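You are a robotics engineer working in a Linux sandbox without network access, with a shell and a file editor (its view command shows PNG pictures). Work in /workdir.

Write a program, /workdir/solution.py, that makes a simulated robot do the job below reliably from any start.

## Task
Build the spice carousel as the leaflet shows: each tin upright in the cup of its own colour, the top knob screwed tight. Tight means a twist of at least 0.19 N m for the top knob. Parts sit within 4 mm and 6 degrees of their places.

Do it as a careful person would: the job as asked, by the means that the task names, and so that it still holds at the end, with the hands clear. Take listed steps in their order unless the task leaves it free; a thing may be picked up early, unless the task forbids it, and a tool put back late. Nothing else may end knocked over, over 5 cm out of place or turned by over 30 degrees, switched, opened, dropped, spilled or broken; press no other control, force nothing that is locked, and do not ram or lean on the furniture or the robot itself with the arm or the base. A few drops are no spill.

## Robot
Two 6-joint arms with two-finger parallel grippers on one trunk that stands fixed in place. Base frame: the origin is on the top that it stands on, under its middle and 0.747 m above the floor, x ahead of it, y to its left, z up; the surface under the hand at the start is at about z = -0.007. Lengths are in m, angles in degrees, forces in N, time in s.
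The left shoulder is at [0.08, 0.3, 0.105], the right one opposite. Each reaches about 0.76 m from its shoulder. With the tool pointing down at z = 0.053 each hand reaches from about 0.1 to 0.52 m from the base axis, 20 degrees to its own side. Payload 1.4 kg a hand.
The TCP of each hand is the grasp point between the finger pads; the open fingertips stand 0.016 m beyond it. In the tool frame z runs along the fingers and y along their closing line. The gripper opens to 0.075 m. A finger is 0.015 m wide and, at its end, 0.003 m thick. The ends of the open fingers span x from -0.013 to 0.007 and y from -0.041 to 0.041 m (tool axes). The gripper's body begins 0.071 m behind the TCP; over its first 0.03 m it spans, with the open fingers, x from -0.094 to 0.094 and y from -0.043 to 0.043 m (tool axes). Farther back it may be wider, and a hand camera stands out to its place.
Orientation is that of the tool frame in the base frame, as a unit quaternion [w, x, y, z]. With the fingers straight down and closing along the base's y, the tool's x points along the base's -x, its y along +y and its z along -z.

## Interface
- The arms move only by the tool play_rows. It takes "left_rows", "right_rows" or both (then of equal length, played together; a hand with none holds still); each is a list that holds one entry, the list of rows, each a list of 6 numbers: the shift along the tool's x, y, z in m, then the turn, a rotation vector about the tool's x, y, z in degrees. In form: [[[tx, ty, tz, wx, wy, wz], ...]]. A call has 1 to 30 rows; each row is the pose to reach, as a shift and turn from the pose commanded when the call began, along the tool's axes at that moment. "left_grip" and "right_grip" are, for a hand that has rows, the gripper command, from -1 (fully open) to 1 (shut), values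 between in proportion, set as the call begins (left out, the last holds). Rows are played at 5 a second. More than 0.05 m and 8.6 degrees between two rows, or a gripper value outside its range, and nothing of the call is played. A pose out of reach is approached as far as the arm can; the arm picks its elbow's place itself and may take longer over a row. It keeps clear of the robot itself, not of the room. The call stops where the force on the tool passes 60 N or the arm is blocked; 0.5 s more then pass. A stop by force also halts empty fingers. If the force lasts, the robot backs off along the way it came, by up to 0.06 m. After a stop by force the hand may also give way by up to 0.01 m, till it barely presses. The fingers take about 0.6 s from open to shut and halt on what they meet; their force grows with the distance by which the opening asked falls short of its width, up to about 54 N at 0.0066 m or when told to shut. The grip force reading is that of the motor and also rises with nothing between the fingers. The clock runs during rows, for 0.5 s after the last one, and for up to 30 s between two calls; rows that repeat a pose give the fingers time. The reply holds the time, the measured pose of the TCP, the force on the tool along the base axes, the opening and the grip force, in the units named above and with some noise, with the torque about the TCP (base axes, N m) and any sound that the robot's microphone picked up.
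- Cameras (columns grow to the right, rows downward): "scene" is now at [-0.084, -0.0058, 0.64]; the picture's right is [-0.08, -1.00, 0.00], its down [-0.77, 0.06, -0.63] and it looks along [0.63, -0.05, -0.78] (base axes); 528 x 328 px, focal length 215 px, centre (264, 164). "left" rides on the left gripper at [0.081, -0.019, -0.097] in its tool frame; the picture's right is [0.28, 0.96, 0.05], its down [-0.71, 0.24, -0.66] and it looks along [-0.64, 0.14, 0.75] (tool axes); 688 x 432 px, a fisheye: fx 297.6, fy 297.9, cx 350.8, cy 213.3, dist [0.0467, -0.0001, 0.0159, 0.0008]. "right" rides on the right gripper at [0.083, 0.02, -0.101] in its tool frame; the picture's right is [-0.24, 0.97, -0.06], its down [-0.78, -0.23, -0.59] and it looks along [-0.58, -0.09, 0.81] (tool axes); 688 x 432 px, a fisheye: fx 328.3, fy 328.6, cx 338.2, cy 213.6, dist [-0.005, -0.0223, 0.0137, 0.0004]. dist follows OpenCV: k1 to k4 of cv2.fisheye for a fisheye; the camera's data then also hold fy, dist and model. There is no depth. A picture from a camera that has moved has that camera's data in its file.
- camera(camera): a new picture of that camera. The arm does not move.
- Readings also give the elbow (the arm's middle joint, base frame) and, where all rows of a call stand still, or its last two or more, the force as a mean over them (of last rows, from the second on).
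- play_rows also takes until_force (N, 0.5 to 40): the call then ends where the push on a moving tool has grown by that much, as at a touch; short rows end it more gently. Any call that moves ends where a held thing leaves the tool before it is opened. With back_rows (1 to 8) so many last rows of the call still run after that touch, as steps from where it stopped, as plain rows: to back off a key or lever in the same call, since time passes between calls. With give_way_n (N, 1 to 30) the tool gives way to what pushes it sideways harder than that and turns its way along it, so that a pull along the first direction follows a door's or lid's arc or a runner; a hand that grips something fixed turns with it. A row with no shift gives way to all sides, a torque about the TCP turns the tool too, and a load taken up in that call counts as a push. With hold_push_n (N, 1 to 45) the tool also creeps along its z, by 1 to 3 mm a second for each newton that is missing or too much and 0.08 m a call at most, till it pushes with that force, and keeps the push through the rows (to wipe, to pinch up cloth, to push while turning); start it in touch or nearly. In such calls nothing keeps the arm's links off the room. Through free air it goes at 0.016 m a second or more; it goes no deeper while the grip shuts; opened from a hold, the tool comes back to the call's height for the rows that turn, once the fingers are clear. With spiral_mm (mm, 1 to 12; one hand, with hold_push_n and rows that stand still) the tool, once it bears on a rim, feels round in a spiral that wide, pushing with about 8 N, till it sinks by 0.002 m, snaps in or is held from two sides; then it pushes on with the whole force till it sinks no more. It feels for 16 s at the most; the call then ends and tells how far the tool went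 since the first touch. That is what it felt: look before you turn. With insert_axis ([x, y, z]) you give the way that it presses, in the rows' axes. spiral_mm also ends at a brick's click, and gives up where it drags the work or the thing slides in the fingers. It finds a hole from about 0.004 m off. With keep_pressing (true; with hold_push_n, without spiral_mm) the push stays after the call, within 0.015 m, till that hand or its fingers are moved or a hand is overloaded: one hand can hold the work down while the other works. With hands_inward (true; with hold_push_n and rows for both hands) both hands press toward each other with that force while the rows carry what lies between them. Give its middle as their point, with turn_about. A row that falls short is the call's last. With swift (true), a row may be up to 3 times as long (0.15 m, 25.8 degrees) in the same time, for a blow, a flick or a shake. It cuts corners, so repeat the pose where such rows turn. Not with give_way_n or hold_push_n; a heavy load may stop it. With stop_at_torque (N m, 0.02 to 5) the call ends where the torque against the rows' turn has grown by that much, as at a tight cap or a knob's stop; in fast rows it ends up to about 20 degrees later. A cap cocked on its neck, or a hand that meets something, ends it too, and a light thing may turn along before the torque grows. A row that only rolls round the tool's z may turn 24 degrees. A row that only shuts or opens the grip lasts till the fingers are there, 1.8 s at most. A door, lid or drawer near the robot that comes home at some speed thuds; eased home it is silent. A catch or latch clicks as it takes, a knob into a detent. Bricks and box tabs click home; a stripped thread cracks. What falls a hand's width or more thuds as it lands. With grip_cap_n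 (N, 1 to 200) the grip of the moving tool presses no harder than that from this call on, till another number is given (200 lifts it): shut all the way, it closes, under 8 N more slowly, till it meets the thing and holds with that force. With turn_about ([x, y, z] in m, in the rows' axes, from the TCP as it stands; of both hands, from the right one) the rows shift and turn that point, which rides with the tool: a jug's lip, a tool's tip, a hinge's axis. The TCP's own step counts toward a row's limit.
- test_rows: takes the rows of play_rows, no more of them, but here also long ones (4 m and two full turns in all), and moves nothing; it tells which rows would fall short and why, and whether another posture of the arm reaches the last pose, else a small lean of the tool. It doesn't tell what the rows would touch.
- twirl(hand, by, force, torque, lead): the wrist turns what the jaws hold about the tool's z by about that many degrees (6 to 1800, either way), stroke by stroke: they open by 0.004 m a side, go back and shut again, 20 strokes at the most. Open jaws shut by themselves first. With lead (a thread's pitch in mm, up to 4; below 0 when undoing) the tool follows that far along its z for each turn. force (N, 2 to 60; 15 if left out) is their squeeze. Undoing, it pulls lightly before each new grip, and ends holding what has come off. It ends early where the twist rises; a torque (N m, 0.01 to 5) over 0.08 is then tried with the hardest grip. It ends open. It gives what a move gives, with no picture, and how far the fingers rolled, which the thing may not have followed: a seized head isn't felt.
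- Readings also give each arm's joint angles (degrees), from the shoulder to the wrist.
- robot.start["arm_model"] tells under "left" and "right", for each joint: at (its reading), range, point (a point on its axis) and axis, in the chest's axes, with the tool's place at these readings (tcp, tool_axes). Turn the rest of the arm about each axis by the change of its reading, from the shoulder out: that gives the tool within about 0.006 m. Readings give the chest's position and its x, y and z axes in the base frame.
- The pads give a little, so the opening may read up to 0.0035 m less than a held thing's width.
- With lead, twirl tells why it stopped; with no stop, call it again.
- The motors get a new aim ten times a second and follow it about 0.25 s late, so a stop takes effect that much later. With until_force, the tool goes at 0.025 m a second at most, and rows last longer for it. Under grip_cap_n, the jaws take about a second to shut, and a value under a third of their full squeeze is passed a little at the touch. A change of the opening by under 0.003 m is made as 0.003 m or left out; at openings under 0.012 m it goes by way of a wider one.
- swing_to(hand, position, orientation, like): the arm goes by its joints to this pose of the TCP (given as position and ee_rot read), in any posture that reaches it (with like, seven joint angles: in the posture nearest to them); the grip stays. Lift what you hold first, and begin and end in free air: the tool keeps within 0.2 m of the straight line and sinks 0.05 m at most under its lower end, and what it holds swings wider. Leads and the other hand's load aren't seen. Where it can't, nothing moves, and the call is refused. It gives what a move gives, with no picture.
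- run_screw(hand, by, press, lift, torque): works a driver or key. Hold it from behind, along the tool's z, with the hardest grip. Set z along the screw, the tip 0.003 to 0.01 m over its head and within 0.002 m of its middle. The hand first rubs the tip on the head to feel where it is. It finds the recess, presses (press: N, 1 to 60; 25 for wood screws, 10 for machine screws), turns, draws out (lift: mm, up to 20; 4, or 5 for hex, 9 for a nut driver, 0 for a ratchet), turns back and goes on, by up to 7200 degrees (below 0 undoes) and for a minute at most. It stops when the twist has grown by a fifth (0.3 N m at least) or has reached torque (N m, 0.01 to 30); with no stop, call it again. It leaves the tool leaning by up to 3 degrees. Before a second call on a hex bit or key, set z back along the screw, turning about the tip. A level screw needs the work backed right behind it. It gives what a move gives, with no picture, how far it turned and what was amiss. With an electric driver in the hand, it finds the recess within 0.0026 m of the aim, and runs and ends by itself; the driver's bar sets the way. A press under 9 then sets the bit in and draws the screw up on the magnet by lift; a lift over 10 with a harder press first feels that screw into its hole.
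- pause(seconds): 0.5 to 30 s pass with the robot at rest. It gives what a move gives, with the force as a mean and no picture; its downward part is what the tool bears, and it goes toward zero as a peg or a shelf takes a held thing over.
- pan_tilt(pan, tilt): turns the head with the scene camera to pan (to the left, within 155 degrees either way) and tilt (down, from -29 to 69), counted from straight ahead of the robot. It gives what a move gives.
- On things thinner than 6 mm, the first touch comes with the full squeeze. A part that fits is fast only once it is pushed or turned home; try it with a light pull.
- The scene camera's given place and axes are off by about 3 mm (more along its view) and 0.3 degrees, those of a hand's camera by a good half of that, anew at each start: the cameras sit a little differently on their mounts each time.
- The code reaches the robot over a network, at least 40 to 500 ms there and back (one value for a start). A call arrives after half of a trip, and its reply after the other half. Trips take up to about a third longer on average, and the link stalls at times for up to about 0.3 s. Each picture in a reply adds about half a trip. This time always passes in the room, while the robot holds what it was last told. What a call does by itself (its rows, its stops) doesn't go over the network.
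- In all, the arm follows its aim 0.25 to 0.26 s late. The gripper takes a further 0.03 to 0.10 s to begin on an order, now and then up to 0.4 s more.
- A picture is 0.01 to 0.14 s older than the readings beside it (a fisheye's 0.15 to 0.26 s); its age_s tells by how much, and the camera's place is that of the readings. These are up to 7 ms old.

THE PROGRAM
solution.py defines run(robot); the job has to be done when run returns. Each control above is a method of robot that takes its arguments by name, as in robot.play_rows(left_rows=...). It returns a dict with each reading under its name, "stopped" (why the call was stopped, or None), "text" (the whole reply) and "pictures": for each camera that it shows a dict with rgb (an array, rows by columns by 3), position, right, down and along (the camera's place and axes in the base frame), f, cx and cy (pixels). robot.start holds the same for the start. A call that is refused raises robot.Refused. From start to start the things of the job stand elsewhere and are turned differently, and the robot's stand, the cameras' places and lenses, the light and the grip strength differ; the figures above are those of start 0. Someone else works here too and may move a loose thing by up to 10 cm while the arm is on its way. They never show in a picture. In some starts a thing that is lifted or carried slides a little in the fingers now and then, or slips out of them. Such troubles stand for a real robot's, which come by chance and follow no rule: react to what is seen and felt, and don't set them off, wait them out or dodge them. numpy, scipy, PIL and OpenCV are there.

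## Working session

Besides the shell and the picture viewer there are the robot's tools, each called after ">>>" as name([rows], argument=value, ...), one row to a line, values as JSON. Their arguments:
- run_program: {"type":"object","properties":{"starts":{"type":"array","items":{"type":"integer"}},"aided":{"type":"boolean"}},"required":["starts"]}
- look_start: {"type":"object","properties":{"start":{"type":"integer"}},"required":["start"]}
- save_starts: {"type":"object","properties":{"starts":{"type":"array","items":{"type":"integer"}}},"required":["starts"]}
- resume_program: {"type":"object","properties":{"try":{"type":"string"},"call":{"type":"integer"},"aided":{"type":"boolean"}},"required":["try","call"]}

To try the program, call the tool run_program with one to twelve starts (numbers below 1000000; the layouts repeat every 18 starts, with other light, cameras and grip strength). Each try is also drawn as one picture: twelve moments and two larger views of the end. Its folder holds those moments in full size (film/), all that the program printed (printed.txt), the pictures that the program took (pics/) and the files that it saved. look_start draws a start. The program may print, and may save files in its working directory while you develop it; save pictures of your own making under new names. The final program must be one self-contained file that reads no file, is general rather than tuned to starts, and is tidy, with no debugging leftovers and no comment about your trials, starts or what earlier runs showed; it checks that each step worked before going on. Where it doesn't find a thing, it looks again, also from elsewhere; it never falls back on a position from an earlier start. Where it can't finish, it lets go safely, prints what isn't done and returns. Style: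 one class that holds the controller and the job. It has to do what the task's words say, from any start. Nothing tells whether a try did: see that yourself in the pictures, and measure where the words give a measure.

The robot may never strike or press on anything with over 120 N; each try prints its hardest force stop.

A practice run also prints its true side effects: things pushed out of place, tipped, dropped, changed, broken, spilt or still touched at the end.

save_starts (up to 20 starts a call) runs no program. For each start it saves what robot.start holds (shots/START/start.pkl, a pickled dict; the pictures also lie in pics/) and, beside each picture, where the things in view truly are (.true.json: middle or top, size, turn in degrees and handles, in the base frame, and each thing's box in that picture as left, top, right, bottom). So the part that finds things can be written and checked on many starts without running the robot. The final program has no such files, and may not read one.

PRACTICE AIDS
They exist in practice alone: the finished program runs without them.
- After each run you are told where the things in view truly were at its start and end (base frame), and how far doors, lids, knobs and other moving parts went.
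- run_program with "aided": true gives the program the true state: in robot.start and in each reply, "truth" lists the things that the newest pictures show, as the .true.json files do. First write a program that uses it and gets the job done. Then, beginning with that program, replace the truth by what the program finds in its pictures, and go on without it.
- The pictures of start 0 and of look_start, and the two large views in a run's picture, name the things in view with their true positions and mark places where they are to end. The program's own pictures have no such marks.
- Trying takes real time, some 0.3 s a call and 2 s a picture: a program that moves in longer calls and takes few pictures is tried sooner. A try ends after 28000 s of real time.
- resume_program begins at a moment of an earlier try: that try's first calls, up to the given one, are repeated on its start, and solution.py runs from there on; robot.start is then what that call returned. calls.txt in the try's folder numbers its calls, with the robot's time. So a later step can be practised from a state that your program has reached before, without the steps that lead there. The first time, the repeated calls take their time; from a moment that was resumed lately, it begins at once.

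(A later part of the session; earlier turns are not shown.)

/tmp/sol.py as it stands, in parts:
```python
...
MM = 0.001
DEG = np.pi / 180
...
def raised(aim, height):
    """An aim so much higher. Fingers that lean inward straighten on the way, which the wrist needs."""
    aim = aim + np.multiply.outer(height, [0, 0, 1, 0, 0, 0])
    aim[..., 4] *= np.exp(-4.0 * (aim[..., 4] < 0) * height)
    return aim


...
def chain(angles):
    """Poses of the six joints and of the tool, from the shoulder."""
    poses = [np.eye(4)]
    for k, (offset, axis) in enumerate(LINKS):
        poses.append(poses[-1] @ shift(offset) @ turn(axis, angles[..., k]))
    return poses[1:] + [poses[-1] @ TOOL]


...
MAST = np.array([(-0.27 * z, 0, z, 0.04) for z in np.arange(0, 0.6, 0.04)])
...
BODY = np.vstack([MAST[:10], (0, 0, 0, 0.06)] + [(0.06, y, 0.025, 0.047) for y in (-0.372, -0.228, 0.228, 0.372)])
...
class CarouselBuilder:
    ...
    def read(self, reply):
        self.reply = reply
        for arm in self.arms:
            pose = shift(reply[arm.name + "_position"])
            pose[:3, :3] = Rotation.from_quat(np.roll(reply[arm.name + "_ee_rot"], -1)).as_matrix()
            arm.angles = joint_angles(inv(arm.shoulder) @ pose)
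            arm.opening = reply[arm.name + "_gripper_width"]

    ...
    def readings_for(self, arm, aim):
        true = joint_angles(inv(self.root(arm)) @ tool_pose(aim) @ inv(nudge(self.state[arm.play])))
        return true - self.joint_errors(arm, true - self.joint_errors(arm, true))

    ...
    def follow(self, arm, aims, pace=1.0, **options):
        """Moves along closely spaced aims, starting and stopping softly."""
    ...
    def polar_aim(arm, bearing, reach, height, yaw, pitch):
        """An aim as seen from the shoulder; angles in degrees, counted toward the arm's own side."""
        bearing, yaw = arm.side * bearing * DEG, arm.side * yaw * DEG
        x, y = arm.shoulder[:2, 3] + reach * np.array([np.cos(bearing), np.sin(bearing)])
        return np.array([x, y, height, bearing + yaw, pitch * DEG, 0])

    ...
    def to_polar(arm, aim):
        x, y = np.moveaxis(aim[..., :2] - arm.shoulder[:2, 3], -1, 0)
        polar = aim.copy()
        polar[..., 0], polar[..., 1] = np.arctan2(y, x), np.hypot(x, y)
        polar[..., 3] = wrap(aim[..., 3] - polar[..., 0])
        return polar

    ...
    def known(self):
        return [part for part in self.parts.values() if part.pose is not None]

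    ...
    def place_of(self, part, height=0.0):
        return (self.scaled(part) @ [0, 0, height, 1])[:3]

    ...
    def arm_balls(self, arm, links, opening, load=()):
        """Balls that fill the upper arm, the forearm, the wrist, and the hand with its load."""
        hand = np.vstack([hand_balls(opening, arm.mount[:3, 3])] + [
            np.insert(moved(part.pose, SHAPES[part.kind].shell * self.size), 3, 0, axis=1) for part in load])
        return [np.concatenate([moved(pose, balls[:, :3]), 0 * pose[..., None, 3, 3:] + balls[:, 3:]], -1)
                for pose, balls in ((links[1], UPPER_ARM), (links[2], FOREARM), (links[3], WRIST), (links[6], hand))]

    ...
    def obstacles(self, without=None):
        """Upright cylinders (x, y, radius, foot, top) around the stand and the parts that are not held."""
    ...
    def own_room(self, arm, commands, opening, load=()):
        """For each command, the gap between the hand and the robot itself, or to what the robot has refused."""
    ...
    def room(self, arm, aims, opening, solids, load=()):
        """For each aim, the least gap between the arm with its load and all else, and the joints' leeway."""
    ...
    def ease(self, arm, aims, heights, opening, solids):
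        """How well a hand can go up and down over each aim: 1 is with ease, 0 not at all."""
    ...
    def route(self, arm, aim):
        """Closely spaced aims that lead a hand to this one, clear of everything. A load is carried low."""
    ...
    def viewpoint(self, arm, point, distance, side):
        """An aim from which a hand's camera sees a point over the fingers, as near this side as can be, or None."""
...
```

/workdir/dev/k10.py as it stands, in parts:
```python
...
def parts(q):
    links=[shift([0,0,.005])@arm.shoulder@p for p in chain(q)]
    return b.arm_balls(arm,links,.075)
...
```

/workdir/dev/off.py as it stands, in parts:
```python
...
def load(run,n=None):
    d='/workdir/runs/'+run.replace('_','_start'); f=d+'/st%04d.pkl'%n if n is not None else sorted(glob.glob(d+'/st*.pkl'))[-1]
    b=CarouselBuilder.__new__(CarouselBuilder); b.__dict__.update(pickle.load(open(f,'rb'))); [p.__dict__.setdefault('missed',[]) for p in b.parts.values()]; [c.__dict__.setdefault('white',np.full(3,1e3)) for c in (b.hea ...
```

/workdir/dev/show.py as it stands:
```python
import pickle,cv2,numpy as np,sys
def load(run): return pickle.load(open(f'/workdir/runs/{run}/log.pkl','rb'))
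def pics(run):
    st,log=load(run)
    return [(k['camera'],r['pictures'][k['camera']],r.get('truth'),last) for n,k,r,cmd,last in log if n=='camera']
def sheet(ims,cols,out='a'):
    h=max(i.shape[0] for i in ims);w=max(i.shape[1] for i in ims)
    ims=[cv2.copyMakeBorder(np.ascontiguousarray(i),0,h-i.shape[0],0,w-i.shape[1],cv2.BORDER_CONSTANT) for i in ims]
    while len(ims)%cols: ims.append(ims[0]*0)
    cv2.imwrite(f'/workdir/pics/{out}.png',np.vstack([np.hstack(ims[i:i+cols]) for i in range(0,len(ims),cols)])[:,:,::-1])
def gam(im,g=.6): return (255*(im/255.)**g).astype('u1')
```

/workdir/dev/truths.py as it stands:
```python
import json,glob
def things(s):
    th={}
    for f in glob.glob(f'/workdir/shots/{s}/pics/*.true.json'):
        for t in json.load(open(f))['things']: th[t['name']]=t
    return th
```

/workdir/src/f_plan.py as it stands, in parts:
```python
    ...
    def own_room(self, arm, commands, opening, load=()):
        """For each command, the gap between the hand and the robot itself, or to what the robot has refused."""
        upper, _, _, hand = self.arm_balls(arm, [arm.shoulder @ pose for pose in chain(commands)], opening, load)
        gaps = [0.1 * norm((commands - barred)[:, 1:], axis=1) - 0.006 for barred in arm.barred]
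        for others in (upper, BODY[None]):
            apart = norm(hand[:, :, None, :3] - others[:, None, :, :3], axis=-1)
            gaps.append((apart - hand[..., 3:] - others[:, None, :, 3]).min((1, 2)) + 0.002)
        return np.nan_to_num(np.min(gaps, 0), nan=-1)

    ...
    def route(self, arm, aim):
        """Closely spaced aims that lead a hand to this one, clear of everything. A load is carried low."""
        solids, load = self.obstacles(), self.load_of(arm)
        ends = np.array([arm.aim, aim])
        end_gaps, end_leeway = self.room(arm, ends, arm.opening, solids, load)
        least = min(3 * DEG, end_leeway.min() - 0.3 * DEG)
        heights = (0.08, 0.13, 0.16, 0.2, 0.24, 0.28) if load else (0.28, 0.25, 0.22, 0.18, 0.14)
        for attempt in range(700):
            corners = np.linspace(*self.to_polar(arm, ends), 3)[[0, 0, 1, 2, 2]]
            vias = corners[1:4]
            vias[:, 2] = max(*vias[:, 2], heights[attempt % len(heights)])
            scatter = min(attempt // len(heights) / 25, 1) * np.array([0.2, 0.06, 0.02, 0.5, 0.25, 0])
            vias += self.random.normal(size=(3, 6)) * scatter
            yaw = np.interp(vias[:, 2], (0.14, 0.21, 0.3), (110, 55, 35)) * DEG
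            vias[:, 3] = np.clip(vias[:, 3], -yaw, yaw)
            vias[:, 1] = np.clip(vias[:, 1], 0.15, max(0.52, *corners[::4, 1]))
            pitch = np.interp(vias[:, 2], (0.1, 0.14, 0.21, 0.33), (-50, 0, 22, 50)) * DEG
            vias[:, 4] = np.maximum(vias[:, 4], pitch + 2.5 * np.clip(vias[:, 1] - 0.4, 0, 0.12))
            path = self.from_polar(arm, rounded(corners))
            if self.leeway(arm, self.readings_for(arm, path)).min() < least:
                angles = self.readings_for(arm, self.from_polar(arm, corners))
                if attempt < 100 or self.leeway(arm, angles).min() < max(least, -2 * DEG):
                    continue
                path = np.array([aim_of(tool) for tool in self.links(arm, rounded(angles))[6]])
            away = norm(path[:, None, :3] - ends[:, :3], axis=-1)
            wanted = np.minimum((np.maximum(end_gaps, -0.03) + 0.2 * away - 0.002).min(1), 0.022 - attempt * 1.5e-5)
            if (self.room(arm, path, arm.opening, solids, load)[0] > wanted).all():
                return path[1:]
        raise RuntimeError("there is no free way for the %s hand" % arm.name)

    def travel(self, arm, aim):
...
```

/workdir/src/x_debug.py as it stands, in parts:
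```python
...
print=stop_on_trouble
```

View /workdir/runs/042_start105/film.png

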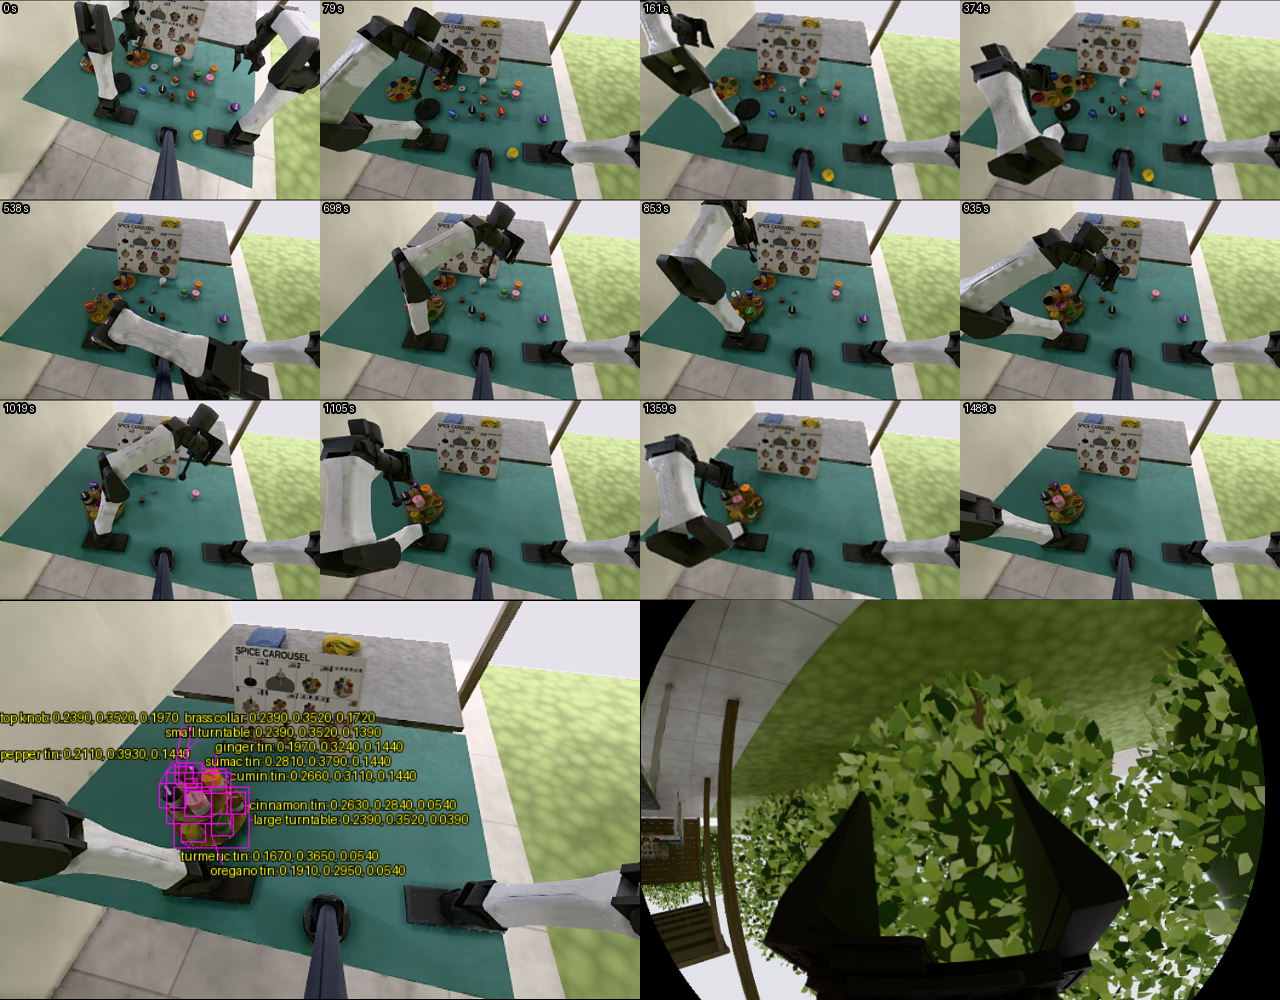

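```bash
cd /workdir; export OMP_NUM_THREADS=1; cat > dev/t9.py <<'E'
from off import *
b=load('042_110',84); a=b.left
print(a.aim, b.to_polar(a,a.aim), a.angles/DEG, a.opening, a.barred)
sol=b.obstacles()
print(b.room(a,a.aim[None],a.opening,sol), b.own_room(a,a.angles[None],a.opening))
for h in np.arange(0,0.2,0.02):
    x=raised(a.aim,h); g,l=b.room(a,x[None],a.opening,sol); print(h,x[4]/DEG,g,l/DEG,b.readings_for(a,x)/DEG)
aim=b.viewpoint(a,b.place_of(b.base,0.11),0.25,-50); print(aim,b.to_polar(a,aim),b.readings_for(a,aim)/DEG)
for tgt in (aim,b.polar_aim(a,128,0.47,0.24,0,45),b.polar_aim(a,0,0.4,0.3,0,48),b.polar_aim(a,20,0.25,0.2,0,30)):
    t=time.time()
    try: p=b.route(a,tgt); print('ok',time.time()-t)
    except RuntimeError as e: print(e)
print('---105')
L=pickle.load(open('/workdir/runs/042_start105/log.pkl','rb'))
b=load('042_105',244); a=b.left
for i in (240,243,254,269,270,274,281,287):
    j=i
    while 'left_position' not in L[j][2]: j-=1
    b.read(L[j][2])
    bl=b.arm_balls(a,[a.shoulder@p for p in chain(a.angles)],a.opening)
    print(i,'meet' in L[j][2]['text'],[round(float((norm(x[:,None,:3]-MAST[:,:3],axis=-1)-x[:,3:]-MAST[:,3]).min()*1000)) for x in bl])
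E
python dev/t9.py
```

```text
[ 0.2    0.35   0.081 -1.495 -0.535 -0.032] [ 0.343  0.149  0.081 -1.838 -0.535 -0.032] [-28.941 -13.439  48.386  75.702  25.516  56.166] 0.058 []
(array([0.015]), array([0.224])) [0.025]
0.0 -30.670565151984423 [0.015] [12.815] [-28.506 -13.768  48.246  75.185  24.303  56.52 ]
0.02 -28.312500044713133 [0.018] [7.859] [-26.894 -16.967  44.322  80.141  22.909  58.778]
0.04 -26.135731598347046 [0.028] [3.205] [-25.311 -19.174  39.953  84.795  21.552  60.9  ]
0.06 -24.126321063207875 [-1.] [-1.201] [-23.768 -20.534  35.208  89.201  20.238  62.891]
0.08 -22.271401351619392 [-1.] [-5.424] [-22.273 -21.175  30.126  93.424  18.972  64.756]
0.1 -20.559094644617275 [-1.] [-9.53] [-20.833 -21.197  24.721  97.53   17.758  66.502]
0.12 -18.978436333356147 [-1.] [-13.582] [-19.454 -20.678  18.989 101.582  16.597  68.133]
0.14 -17.519304808179108 [-1.] [-17.64] [-18.139 -19.67   12.903 105.64   15.493  69.655]
0.16 -16.172356645760118 [-1.] [-21.769] [-16.89  -18.202   6.411 109.769  14.446  71.072]
0.18 -14.92896677929571 [-1.] [-26.04] [-15.709 -16.277  -0.571 114.04   13.455  72.392]
[ 0.316  0.212  0.2   -1.243  0.524 -0.   ] [-0.33   0.271  0.2   -0.912  0.524 -0.   ] [-10.881  -9.004   5.812  76.956 -25.806  59.668]
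there is no free way for the left hand
there is no free way for the left hand
there is no free way for the left hand
there is no free way for the left hand
---105
240 False [74, -12, 17, 28]
243 True [78, -22, 12, 28]
254 True [77, -22, 13, 27]
269 False [75, -22, 14, 25]
270 True [35, -22, 29, 56]
274 True [77, -23, 0, 18]
281 False [101, 10, 19, 22]
287 False [95, 7, 20, 25]
```

```bash
cd /workdir; export OMP_NUM_THREADS=1; cat > dev/t9.py <<'E'
from off import *
b=load('042_110',84); a=b.left
sol=b.obstacles()
print(b.place_of(b.base), b.place_of(b.parts['ball race']))
aim=b.polar_aim(a,0,0.4,0.3,0,48)
room=b.room; n=[0]
def r(arm,aims,*x):
    g,l=room(arm,aims,*x)
    if len(aims)>10:
        n[0]+=1
        if n[0]%25==1: print((g[:26]*1000).round().astype(int)); print('  own',(b.own_room(arm,b.readings_for(arm,aims),arm.opening)[:26]*1000).round().astype(int))
    return g,l
b.room=r
try: b.route(a,aim)
except RuntimeError as e: print(e,n)
E
python dev/t9.py
```

```text
[0.331 0.166 0.   ] [0.2  0.35 0.  ]
[15 11  5  2 14 44 62 59 68 80 80 81 81 81 81 81 81 81 81 81 81 81 81 81 81 81]
  own [ 25  29  35  45  59  77  98 113 117 123 128 132 136 134 132 131 130 131 131 132 132 132 133 133 134 133]
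there is no free way for the left hand [13]
```

```bash
cd /workdir; export OMP_NUM_THREADS=1; cat > dev/rt.py <<'E'
# route success from/to tight places
from off import *
import sys
rng=np.random.default_rng(int(sys.argv[1])); res=[]; T=0
for run in ('042_105','042_106','042_107','042_108','042_109','042_110','042_111','042_114'):
    F=sorted(glob.glob('/workdir/runs/%s/st*.pkl'%run.replace('_','_start')))
    for f in (F[4],F[len(F)*3//4]):
        b=load(run,int(f[-8:-4])); b.setbacks=2
        for p in b.known():
            if p.holder in (b.left,b.right) if False else any(p.holder is a for a in b.arms): p.pose=p.holder=None
        sol=b.obstacles(); k=0
        while k<6:
            a=b.arms[rng.integers(2) if k>3 else 0]; a.barred=[]; a.opening=0.058
            aim=b.polar_aim(a,rng.uniform(-115,80),rng.uniform(0.1,0.25) if k%3 else rng.uniform(0.1,0.68),rng.choice([.013,.022,.043]),rng.uniform(-130,130),rng.choice(b.PITCHES+(48,-42,-48)))
            if b.ease(a,aim[None],(0,.03,.07),.058,sol)[0]<0.15: continue
            k+=1; top=raised(aim,0.07); other=b.polar_aim(a,128,0.47,0.24,0,45); ok=[]
            for s,e in ((top,other),(other,top)):
                a.aim=s; t=time.time()
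                try: b.route(a,e); ok.append(1)
                except RuntimeError: ok.append(0)
                T+=time.time()-t
            res.append(ok)
            if not all(ok): print(run,f[-8:-4],a.name,ok,b.to_polar(a,aim)/[DEG,MM,MM,DEG,DEG,DEG],flush=True)
print(len(res),np.mean(res,0),T)
E
python dev/rt.py 0 & python dev/rt.py 1 > /tmp/rt1; wait; cat /tmp/rt1
```

```text
042_106 0498 left [0, 0] [-81.852 186.893  43.    -98.305 -48.      0.   ]
96 [0.99 0.99] 19.986055612564087
96 [1. 1.] 21.400137662887573
```

```bash
cd /workdir; export OMP_NUM_THREADS=1; sed -i 's/rng.uniform(0.1,0.25) if k%3/rng.uniform(0.09,0.17) if k%3/; s/rng.choice(b.PITCHES+(48,-42,-48))/rng.choice(b.PITCHES+(48,-42,-48,-38,-30,-38,-30))/' dev/rt.py; python dev/rt.py 0 & python dev/rt.py 1 > /tmp/rt1; wait; cat /tmp/rt1
python - <<'E'
import re
p='src/f_plan.py'; s=open(p).read()
s=s.replace("""            vias[:, 1] = np.clip(vias[:, 1], 0.15, max(0.52, *corners[::4, 1]))
""","""            vias[:, 1] = np.clip(vias[:, 1], 0.15 + 0.02 * (attempt // 50 % 7), max(0.52, *corners[::4, 1]))
""")
open(p,'w').write(s)
E
echo after; python dev/rt.py 0 & python dev/rt.py 1 > /tmp/rt1; wait; cat /tmp/rt1; python dev/t9.py | tail -3
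```

```text
042_105 0075 left [0, 0] [-98.617 156.612  22.    -67.764 -38.      0.   ]
042_108 0549 left [1, 0] [ 22.629 119.526  13.     77.741 -30.      0.   ]
042_114 0526 right [0, 0] [ 91.435 164.736  43.     80.706 -48.      0.   ]
96 [0.979 0.969] 20.743918657302856
042_107 0074 right [0, 1] [ -32.914  146.457   43.    -100.112  -38.       0.   ]
042_107 0074 left [0, 0] [-59.321 149.318  43.     94.13  -30.      0.   ]
96 [0.979 0.99 ] 15.915445804595947
after
042_105 0075 left [0, 0] [-98.617 156.612  22.    -67.764 -38.      0.   ]
042_114 0526 right [0, 0] [ 91.435 164.736  43.     80.706 -48.      0.   ]
96 [0.979 0.979] 28.782453298568726
96 [1. 1.] 16.028356790542603
[15 12  7  7 19 48 79 79 79 79 79 79 79 79 80 80 80 80 80 81 81 81 81 81 81 82]
  own [ 25  28  33  42  52  66  81  98 111 114 118 121 124 126 129 129 129 129 130 130 131 132 132 133 134 134]
there is no free way for the left hand [88]
```

```bash
cd /workdir; export OMP_NUM_THREADS=1; python - <<'E'
p='src/f_plan.py'; s=open(p).read()
s=s.replace("""        raise RuntimeError("there is no free way for the %s hand" % arm.name)
""","""        self.unwind(arm, solids, load)
        raise RuntimeError("there is no free way for the %s hand" % arm.name)

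    def unwind(self, arm, solids, load):
        \"\"\"Moves a hand from a tight place a short, free way toward an easy posture.\"\"\"
        steps = self.random.normal(size=(300, 6)) * [0.03, 0.03, 0.03, 0.4, 0.25, 0] * np.linspace(0, 1.5, 300)[:, None]
        ways = arm.aim + np.linspace(0, 1, 13)[:, None, None] * steps
        gaps, leeway = np.swapaxes([self.room(arm, aims, arm.opening, solids, load) for aims in ways], 0, 1)
        free = (gaps >= np.minimum(gaps[0] - MM, 0.02)) & (leeway >= np.minimum(leeway[0], 3 * DEG))
        off = (self.to_polar(arm, ways[-1]) - [0, 0.35, 0.25, 0, 40 * DEG, 0]) * [0.03, 1, 1, 0.1, 0.1, 0]
        arm.parked = False
        self.follow(arm, ways[1:, np.argmax(free.all(0) + np.minimum(gaps[-1], 0.04) - norm(off, axis=1))], 0.5)
""")
s=s.replace("""        \"\"\"For each command, the gap between the hand and the robot itself, or to what the robot has refused.\"\"\"
        upper, _, _, hand = self.arm_balls(arm, [arm.shoulder @ pose for pose in chain(commands)], opening, load)
        gaps = [0.1 * norm((commands - barred)[:, 1:], axis=1) - 0.006 for barred in arm.barred]
        for others in (upper, BODY[None]):
            apart = norm(hand[:, :, None, :3] - others[:, None, :, :3], axis=-1)
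            gaps.append((apart - hand[..., 3:] - others[:, None, :, 3]).min((1, 2)) + 0.002)
""","""        \"\"\"For each command, the gap between the arm and the robot itself, or to what the robot has refused.\"\"\"
        upper, fore, wrist, hand = self.arm_balls(arm, [arm.shoulder @ pose for pose in chain(commands)], opening, load)
        gaps = [0.1 * norm((commands - barred)[:, 1:], axis=1) - 0.006 for barred in arm.barred]
        for balls, others in ((hand, upper), (hand, BODY[None]), (np.hstack([fore, wrist]), MAST[None])):
            apart = norm(balls[:, :, None, :3] - others[:, None, :, :3], axis=-1)
            gaps.append((apart - balls[..., 3:] - others[:, None, :, 3]).min((1, 2)) + 0.002)
""")
open(p,'w').write(s)
p='dev/rt.py'; s=open(p).read()
s=s.replace("""                try: b.route(a,e); ok.append(1)
                except RuntimeError: ok.append(0)
""","""                b.follow=lambda arm,aims,pace: setattr(arm,'aim',aims[-1])
                for n in range(1,6 if s is top else 2):
                    try: b.route(a,e); ok.append(n); break
                    except RuntimeError: print('   ->',b.to_polar(a,a.aim)/[DEG,MM,MM,DEG,DEG,DEG])
                else: ok.append(0)
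""").replace("if not all(ok)","if ok!=[1,1]")
open(p,'w').write(s)
E
cat > dev/t9.py <<'E'
from off import *
b=load('042_110',84); a=b.left
b.follow=lambda arm,aims,pace: setattr(arm,'aim',aims[-1])
s=a.aim
for aim in (b.viewpoint(a,b.place_of(b.base,0.11),0.25,-50),b.polar_aim(a,0,0.4,0.3,0,48)):
  a.aim=s
  for n in range(5):
    t=time.time()
    try: b.route(a,aim); print('ok'); break
    except RuntimeError as e: print(e,b.to_polar(a,a.aim)/[DEG,MM,MM,DEG,DEG,DEG],time.time()-t)
E
python dev/t9.py; python dev/rt.py 0 & python dev/rt.py 1 > /tmp/rt1; wait; cat /tmp/rt1
```

```text
there is no free way for the left hand [ 42.381 191.849  78.588 -93.498 -12.448  -1.86 ] 1.7766759395599365
ok
there is no free way for the left hand [ 29.832 168.086  96.733 -88.609  -2.547  -1.86 ] 2.714035749435425
ok
   -> [-115.078  163.83   123.238  -73.17   -12.187    0.   ]
   -> [131.19  409.815 226.061  -3.133  40.62    0.   ]
042_105 0075 left [2, 0] [-98.617 156.612  22.    -67.764 -38.      0.   ]
96 [1.01 0.99] 24.873957633972168
   -> [-102.615  127.23   115.525  -58.507  -24.296    0.   ]
   -> [132.481 392.476 236.148  22.356  55.419   0.   ]
042_106 0071 left [2, 0] [-98.619 115.012  43.    -63.645 -42.      0.   ]
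   -> [-111.605  158.112  130.186  -89.602   -0.175    0.   ]
   -> [131.101 367.326 205.822  -6.04   24.739   0.   ]
042_109 0068 left [2, 0] [-94.324 146.695  43.    -76.866 -38.      0.   ]
96 [1.021 0.979] 41.4370539188385
```

```bash
cd /workdir; grep -v -E "base E|    h |creep|wiggle" runs/042_start107/out.txt | head -110 | cut -c1-150; echo; grep -v -E "base E|    h |creep|wiggle" runs/042_start114/out.txt | head -45 | cut -c1-150
```

```text
   4    7 STEP ball race size 1.000 cpu 1
  10   26   find scene unknown ['garlic']
  12   29   find scene unknown []
  15   34  inspect right (292 -25 0)
  20   46   together right paprika True 0.81
  20   46  inspect right (372 -121 0)
  24   51  inspect right (155 47 0)
  28   57  inspect left (266 5 0)
  35   82   together left paprika True 0.74
  35   82  inspect left (152 -48 0)
  39   88  inspect left (371 119 0)
  47  105 STEP ball race size 1.008 cpu 8
  47  105  confirm large turntable E(-4.6 -6.2 2.4)t0
  47  105  inspect left (202 503 0)
  51  113   sure True
  51  113 STEP ball race size 1.008 cpu 9
  51  113  confirm collar E(-73.0 195.4 2.8)t0
  51  113  inspect left (455 70 0)
  55  120   sure True
  55  120 STEP ball race size 1.007 cpu 10
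  55  120  confirm garlic E(116.9 185.1 2.7)t0
  55  120  inspect left (420 65 0)
  59  126  inspect left (420 65 0)
  63  133  inspect right (420 65 0)
  70  160  inspect right (420 65 0)
  74  167   sure False
  74  167 STEP ball race size 1.009 cpu 12
  74  167  confirm ball race E(-130.3 -198.0 3.0)t0
  74  167  inspect right (332 -129 0)
  76  172   find scene unknown ['garlic']
  78  176   find right unknown []
  78  176  inspect right (332 -129 0)
  82  183  inspect left (332 -129 0)
  89  208  inspect left (332 -129 0)
  93  215   sure False
  93  215 STEP ball race size 1.010 cpu 15
 105  238 STEP ball race size 1.010 cpu 16
 105  238  confirm ball race E(-3.4 0.5 3.6)t0
 105  238  inspect left (459 70 0)
 110  251   sure True
 110  251 STEP ball race size 1.010 cpu 17
 110  251  inspect left (169 120 111)
 114  258  inspect left (169 120 111)
 118  263 STEP ball race size 1.011 cpu 19
 118  263  pick left ball race (459 70 13)(-20 38 0)
 123  272   spot ball r 0.80 #50 E(-3.1 0.7 3.0)t0 
 130  282   held w (-1.4) lag (-6.1 4.0 -16.8)
 130  282 STEP ball race size 1.011 cpu 20
 130  282  insert left ball race (169 120 31)(-30 38 0)
 132  287   together scene collar False 0.11
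 132  287  forget collar (459 70 0)
 132  287   find scene unknown ['collar']
 132  287   glance: moved; unknown ['collar']
Trying again: something has been moved
 132  287 STEP ball race size 1.011 cpu 20
 132  287  insert left ball race (169 120 31)(-30 38 0)
 136  290   spot ball r 0.88 #54 E(-0.7 -1.2 1.4)t1 (-1 -0 12)(0 37 0)
 150  324   lean (168 121 164)(-10 53 0) (0.0)
 168  359   together left base True 0.64
 168  359   spot ball r 0.79 #55 E(-1.8 -2.1 2.3)t0 off(-0.4 0.3 -0.7)1.0
 170  364 STEP large turntable size 1.011 cpu 23
 176  377   find scene unknown []
 181  382 STEP large turntable size 1.011 cpu 24
 181  382  confirm collar E(-3.2 1.2 3.6)t0
 181  382  inspect right (525 -124 0)
 186  396   sure True
 186  396 STEP large turntable size 1.011 cpu 24
 186  396  pick left large turntable (204 505 25)(60 46 0)
 193  417   spot large  0.78 #64 E(-3.4 -3.5 3.2)t0 
 199  426   held w (-1.0) lag (-4.8 -7.1 -13.1)
 199  426 STEP large turntable size 1.012 cpu 25
 199  426  insert left large turntable (172 118 56)(-90 46 0)
 204  437   spot large  0.57 #67 E(0.1 -0.9 1.7)t1 (0 0 25)(-0 45 1)
 221  474   lean (173 118 173)(-110 56 1) (0.0)
 237  492   spot large  0.56 #68 E(-0.9 -0.7 3.4)t0 off(0.1 0.3 -0.1)0.2
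 239  496 STEP paprika size 1.012 cpu 28
 239  496  pick left paprika (374 71 43)(-40 12 0)
 244  503   spot paprik 0.86 #70 E(-1.5 0.1 3.4)t0 
 250  512   held w (-0.1) lag (-1.0 1.6 -7.4)
 250  512 STEP paprika size 1.012 cpu 29
 250  512  insert left paprika (187 46 77)(-60 12 0)
 254  517   spot paprik 0.62 #73 E(-1.0 -0.6 2.9)t0 (-0 -0 41)(-0 10 1)
 264  529   spot paprik 0.67 #74 E(-1.7 0.2 3.5)t0 off(-1.2 0.7 0.6)0.5
 265  530 STEP cinnamon size 1.012 cpu 30
 265  530  pick left cinnamon (262 -17 43)(-60 12 0)
 270  537   spot cinnam 0.81 #76 E(-0.8 -0.4 3.5)t0 
 276  546   held w (-0.4) lag (-1.6 0.8 -7.9)
 276  546 STEP cinnamon size 1.012 cpu 31
 276  546  insert left cinnamon (159 194 76)(0 12 -0)
 280  556   spot cinnam 0.64 #79 E(-1.2 -1.4 2.7)t1 (-1 -0 42)(0 10 -0)
 294  572   spot cinnam 0.73 #80 E(-1.9 -1.6 3.1)t0 off(-0.4 -0.9 -0.0)0.3
 295  573 STEP turmeric size 1.012 cpu 33
 295  573  pick right turmeric (260 -328 43)(-20 22 0)
 302  593   spot turmer 0.90 #82 E(0.3 1.6 3.6)t0 
 308  602   held w (0.2) lag (-0.6 0.2 -4.6)
 308  602 STEP turmeric size 1.012 cpu 33
 308  602  insert right turmeric (244 92 78)(60 22 0)
 312  609   spot turmer 0.65 #85 E(-1.7 -0.1 3.0)t0 (-2 -0 42)(-0 21 0)
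 322  620   spot turmer 0.78 #86 E(-2.4 -0.5 3.6)t0 off(-0.7 -0.7 0.4)0.3
 323  622 STEP poppy size 1.012 cpu 34
 323  622  pick right poppy (505 -254 43)(10 22 0)
 328  630   spot poppy 0.85 #88 E(-2.0 2.2 3.7)t0 
 334  640   held w (-0.1) lag (-3.0 -1.1 -10.5)
 334  640 STEP poppy size 1.012 cpu 35
 334  640  insert right poppy (103 147 81)(80 22 -0)
 339  651   spot poppy 0.78 #91 E(-0.3 0.3 2.3)t0 (-1 0 44)(0 21 -1)
 353  667   spot poppy 0.85 #92 E(-1.2 -1.6 3.2)t0 off(0.1 -1.4 -0.7)1.0
 354  668 STEP oregano size 1.012 cpu 36
 354  668  pick left oregano (49 -149 43)(-50 12 0)
 364  704   spot oregan 0.80 #94 E(1.1 -0.3 3.6)t0 

   4    8 STEP ball race size 1.000 cpu 0
  10   28   find scene unknown ['garlic']
  15   39  inspect right (280 -15 0)
  20   53   together right paprika True 0.72
  20   53   find right unknown []
  20   53  inspect right (364 -108 0)
  22   57   together scene garlic False 0.40
  24   60  inspect right (139 51 0)
  26   64   together scene garlic False 0.40
  28   67  inspect left (353 91 0)
  33   90   together scene garlic False 0.40
  35   94   together left paprika True 0.85
  35   94  inspect left (264 3 0)
  39  101  inspect left (414 234 0)
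  41  107   together scene garlic False 0.40
  47  120 STEP ball race size 0.977 cpu 9
  47  120  confirm large turntable E(-2.2 -3.3 -0.3)t0
  47  120  inspect left (160 506 0)
  49  127   together scene garlic False 0.41
  51  130   sure True
  51  130 STEP ball race size 0.977 cpu 10
  51  130  confirm ball race E(121.0 -272.2 -1.0)t0
  51  130  inspect right (630 -42 0)
  55  148   together scene garlic False 0.35
  57  152  inspect right (630 -42 0)
  61  158  inspect left (630 -42 0)
  66  183   together scene garlic False 0.41
  68  187  inspect left (630 -42 0)
  72  192   sure False
  72  192 STEP ball race size 0.977 cpu 12
  77  209   together scene garlic False 0.39
  84  217 STEP ball race size 0.977 cpu 13
  84  217  confirm ball race E(-1.9 0.1 0.8)t0
  84  217  inspect left (507 230 0)
  89  232   sure True
  89  232 STEP ball race size 0.976 cpu 14
  89  232  inspect left (287 184 107)
  93  238  inspect left (287 184 107)
  97  246 STEP ball race size 0.977 cpu 15
  97  246  pick left ball race (508 230 13)(-50 32 0)
 102  256   spot ball r 0.83 #40 E(-1.1 0.2 1.2)t0 
 109  269   held w (-1.1) lag (-2.4 0.2 -13.4)
 109  269 STEP ball race size 0.977 cpu 16
 109  269  insert left ball race (287 184 28)(-30 32 -0)
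 113  275   spot ball r 0.85 #43 E(-0.9 0.1 0.9)t0 (-1 -1 10)(0 32 -0)
```

```bash
cd /workdir; export OMP_NUM_THREADS=1; awk 'length>120{print FILENAME": "FNR}' src/[a-w]_*.py; (timeout 550 python dev/mock.py 5 1 > /tmp/m1 2>&1 &) ; timeout 550 python dev/mock.py 4 0 2>&1 | cut -c1-200 | tail -30; sleep 20; cut -c1-200 /tmp/m1 | tail -30
```

```text
0 [38. 19.] 15s sim 1281 585 cumL22* ginL12* smaL12* knoR22* ['The knob was tightened with 0.50 N m.']
1 [28. 17.] 18s sim 1204 547 garL12* ['The knob was tightened with 0.50 N m.']
2 [33. 16.] 16s sim 1266 564 turL12* cinR12* spaR52>52:0 ['The knob was tightened with 0.50 N m.']
3 [23. 17.] 15s sim 1266 548 balR44>56:0 papR22* spaR46>46:0 colR40 ['The knob was tightened with 0.50 N m.']
4 [30. 12.] 17s sim 1337 573 balR44>55:0 cinR12* sumR12* knoR12* ['The knob was tightened with 0.50 N m.']
5 [18.  9.] 15s sim 1223 549 spaR46>46:0 knoR0* ['The knob was tightened with 0.50 N m.']
6 [29. 18.] 14s sim 1195 552 garR46* knoR12* ['The knob was tightened with 0.50 N m.']
7 [23. 16.] 15s sim 1292 585 ginL12* colL0* knoR12* ['The knob was tightened with 0.50 N m.']
8 [32. 22.] 14s sim 1215 555 colL-10* knoR12* ['The knob was tightened with 0.50 N m.']
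9 [26. 21.] 12s sim 1133 538 colR30* ['The knob was tightened with 0.50 N m.']
10 [17.  2.] 14s sim 1204 532 balR44>56:0 spaR46>46:0 smaR42>42:0 colR34 ['The knob was tightened with 0.50 N m.']
11 [27. 12.] 12s sim 1145 522 spaR46>46:0 ['The knob was tightened with 0.50 N m.']
12 [29. 13.] 16s sim 1221 560 balR44>56:0 colL12* knoL12* spaR46>46:0 ['The knob was tightened with 0.50 N m.']
13 [34. 19.] 12s sim 1127 514 smaL12* ['The knob was tightened with 0.50 N m.']
14 [28. 16.] 18s sim 1191 556 balR44>55:0 garL12* colL38* ['The knob was tightened with 0.50 N m.']
15 [24. 35.] 22s sim 1045 498 ['The knob was tightened with 0.50 N m.']
16 [31. 18.] 13s sim 1123 508 ['The knob was tightened with 0.50 N m.']
17 [17. 12.] 13s sim 1160 530 spaR46>46:0 colR40 knoR38 ['The knob was tightened with 0.50 N m.']
0 [35. 23.] 16s sim 1135 531 smaL12* ['The knob was tightened with 0.50 N m.']
1 [26. 23.] 17s sim 1327 597 garL12* cumR22* knoR12* ['The knob was tightened with 0.50 N m.']
2 [36. 19.] 17s sim 1275 575 smaL12* garR30* ginR12* ['The knob was tightened with 0.50 N m.']
3 [23.  8.] 14s sim 1210 533 balR44>56:0 sumR12* spaR46>46:0 colR34 ['The knob was tightened with 0.50 N m.']
4 [30. 17.] 15s sim 1261 552 balR44>55:0 smaL12* colL-10* ['The knob was tightened with 0.50 N m.']
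5 [11.  9.] 19s sim 1259 554 turR12* spaR46>46:0 colR34 knoR38 ['The knob was tightened with 0.50 N m.']
6 [23. 18.] 14s sim 1162 540 cumL12* spaR46>46:0 ['The knob was tightened with 0.50 N m.']
7 [19. 15.] 14s sim 1277 555 spaR46>46:0 colR34 ['The knob was tightened with 0.50 N m.']
8 [29. 16.] 16s sim 1162 532 spaR52>52:0 ['The knob was tightened with 0.50 N m.']
9 [19. 17.] 25s sim 1180 554 spaR46>46:0 colR40 knoR12* ['The knob was tightened with 0.50 N m.']
10 [20. -3.] 12s sim 1158 524 balR44>55:0 spaR46>46:0 smaR42>42:0 colR34 ['The knob was tightened with 0.50 N m.']
11 [30. 20.] 15s sim 1280 577 pepL12* sumR12* knoR12* ['The knob was tightened with 0.50 N m.']
12 [29. 18.] 16s sim 1236 560 balR44>56:0 garL12* sumL12* ['The knob was tightened with 0.50 N m.']
13 [38. 14.] 11s sim 1136 527 garL22* pepL22* ['The knob was tightened with 0.50 N m.']
14 [31. 18.] 17s sim 1306 598 balR30* sumL12* spaL12* colL30* spaR52>52:0 ['The knob was tightened with 0.50 N m.']
15 [28. 32.] 11s sim 1080 515 smaL12* ['The knob was tightened with 0.50 N m.']
16 [34. 14.] 13s sim 1190 538 pepL12* knoR22* ['The knob was tightened with 0.50 N m.']
17 [21. 13.] 15s sim 1234 543 spaR46>46:0 colR40 ['The knob was tightened with 0.50 N m.']
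```

```bash
cd /workdir; cat src/[a-w]_*.py > solution.py; python -m py_compile solution.py; cp solution.py /tmp/solution_043.py; rm -rf /tmp/src_043; cp -r src /tmp/src_043; wc -l solution.py
```

```text
1803 solution.py
```

>>> run_program(starts=[124,125,126,127,128,129,130,131,132,133], aided=false)

```text
start 124: the simulator could not run this start; take another

start 125: the simulator could not run this start; take another

start 126: the simulator could not run this start; take another

start 127: the simulator could not run this start; take another

start 128: the simulator could not run this start; take another

start 129: the simulator could not run this start; take another

start 130: the simulator could not run this start; take another

start 131: the simulator could not run this start; take another

start 132: the simulator could not run this start; take another

start 133: the simulator could not run this start; take another
```

```bash
cd /workdir; df -h /workdir /tmp | cat; free -m; ls -dt runs/* | head -12; du -sh runs; ps aux --sort=-%cpu | head -6 | cut -c1-160
```

```text
Filesystem      Size  Used Avail Use% Mounted on
/dev/vda        252G  6.1G   76G   8% /
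/dev/vda        252G  6.1G   76G   8% /
               total        used        free      shared  buff/cache   available
Mem:            3984         336        3491          13         406        3648
Swap:              0           0           0
runs/042_start108
runs/042_start109
runs/042_start114
runs/042_start107
runs/042_start111
runs/042_start106
runs/042_start105
runs/042_start110
runs/039_start108
runs/039_start110
runs/039_start114
runs/039_start118
4.1G	runs
USER       PID %CPU %MEM    VSZ   RSS TTY      STAT START   TIME COMMAND
root      9643  0.5  0.0      0     0 ?        I    21:19   0:25 [kdamond.0]
root         1  0.3  0.3  67496 15056 ?        S<Ll 10:48   2:32 /process_api --firecracker-init --addr 0.0.0.0:2024 --max-ws-buffer-size 32768 --block-local-co
root      9948  0.0  0.0      0     0 ?        I    21:44   0:01 [kworker/0:1-events]
root     10027  0.0  0.0      0     0 ?        I    22:16   0:00 [kworker/1:2-events]
```

>>> run_program(starts=[134], aided=false)

```text
start 134: the program ran to its end; ended at 1572 s after 791 calls; force stops 0; side effects: none; picture: runs/044_start134/film.png
truly, at the start (base frame, m): carousel base middle [0.324, 0.216, 0.104], turned -14.0 degrees; ball race middle [0.452, 0.187, 0.005], turned -53.0 degrees; paprika tin middle [0.448, -0.036, 0.027], turned 76.0 degrees; turmeric tin middle [0.009, -0.163, 0.027], turned -147.0 degrees; oregano tin middle [0.178, 0.277, 0.027], turned -79.0 degrees; cinnamon tin middle [0.164, 0.106, 0.027], turned -5.0 degrees; poppy tin middle [0.267, -0.114, 0.027], turned -137.0 degrees; garlic tin middle [0.456, -0.128, 0.027], turned 47.0 degrees; large turntable middle [0.201, 0.583, 0.017], turned -72.0 degrees; cumin tin middle [0.347, 0.036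, 0.027], turned 137.0 degrees; sumac tin middle [0.191, -0.047, 0.027], turned 155.0 degrees; pepper tin middle [0.307, 0.357, 0.027], turned -96.0 degrees; ginger tin middle [0.532, -0.073, 0.027], turned -14.0 degrees; small turntable middle [0.453, 0.404, 0.027], turned -75.0 degrees; spacer column middle [0.356, -0.099, 0.027], turned 141.0 degrees; brass collar middle [0.45, 0.276, 0.005], turned 64.0 degrees
truly, at the end (base frame, m): paprika tin middle [0.269, 0.163, 0.064], turned 84.0 degrees; turmeric tin middle [0.342, 0.143, 0.064], turned -128.0 degrees; poppy tin middle [0.304, 0.291, 0.064], turned -78.0 degrees; garlic tin middle [0.25, 0.236, 0.064], turned 108.0 degrees; large turntable middle [0.323, 0.216, 0.048], turned -165.0 degrees; cumin tin middle [0.361, 0.182, 0.158], turned 158.0 degrees; sumac tin middle [0.358, 0.256, 0.158], turned -95.0 degrees; pepper tin middle [0.284, 0.251, 0.158], turned -85.0 degrees; ginger tin middle [0.289, 0.178, 0.158], turned 26.0 degrees; small turntable middle [0.323, 0.216, 0.153], turned -87.0 degrees; brass collar middle [0.323, 0.216, 0.187], turned 113.0 degrees; top knob middle [0.323, 0.216, 0.214], turned -4.0 degrees
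Trying again: there is no free way for the right hand
The carousel is built. The knob was tightened with 0.40 N m.
```

```bash
cd /workdir; cmp solution.py /tmp/solution_043.py && echo same; ls -dt runs/* | head -5; cat runs/044_start134/printed.txt; ls runs/044_start134/film
```

```text
same
runs/044_start134
runs/042_start108
runs/042_start109
runs/042_start114
runs/042_start107
Trying again: there is no free way for the right hand
The carousel is built. The knob was tightened with 0.40 N m.
00_0s.png
01_88s.png
02_178s.png
03_352s.png
04_482s.png
05_652s.png
06_897s.png
07_981s.png
08_1111s.png
09_1194s.png
10_1419s.png
11_1572s.png
```

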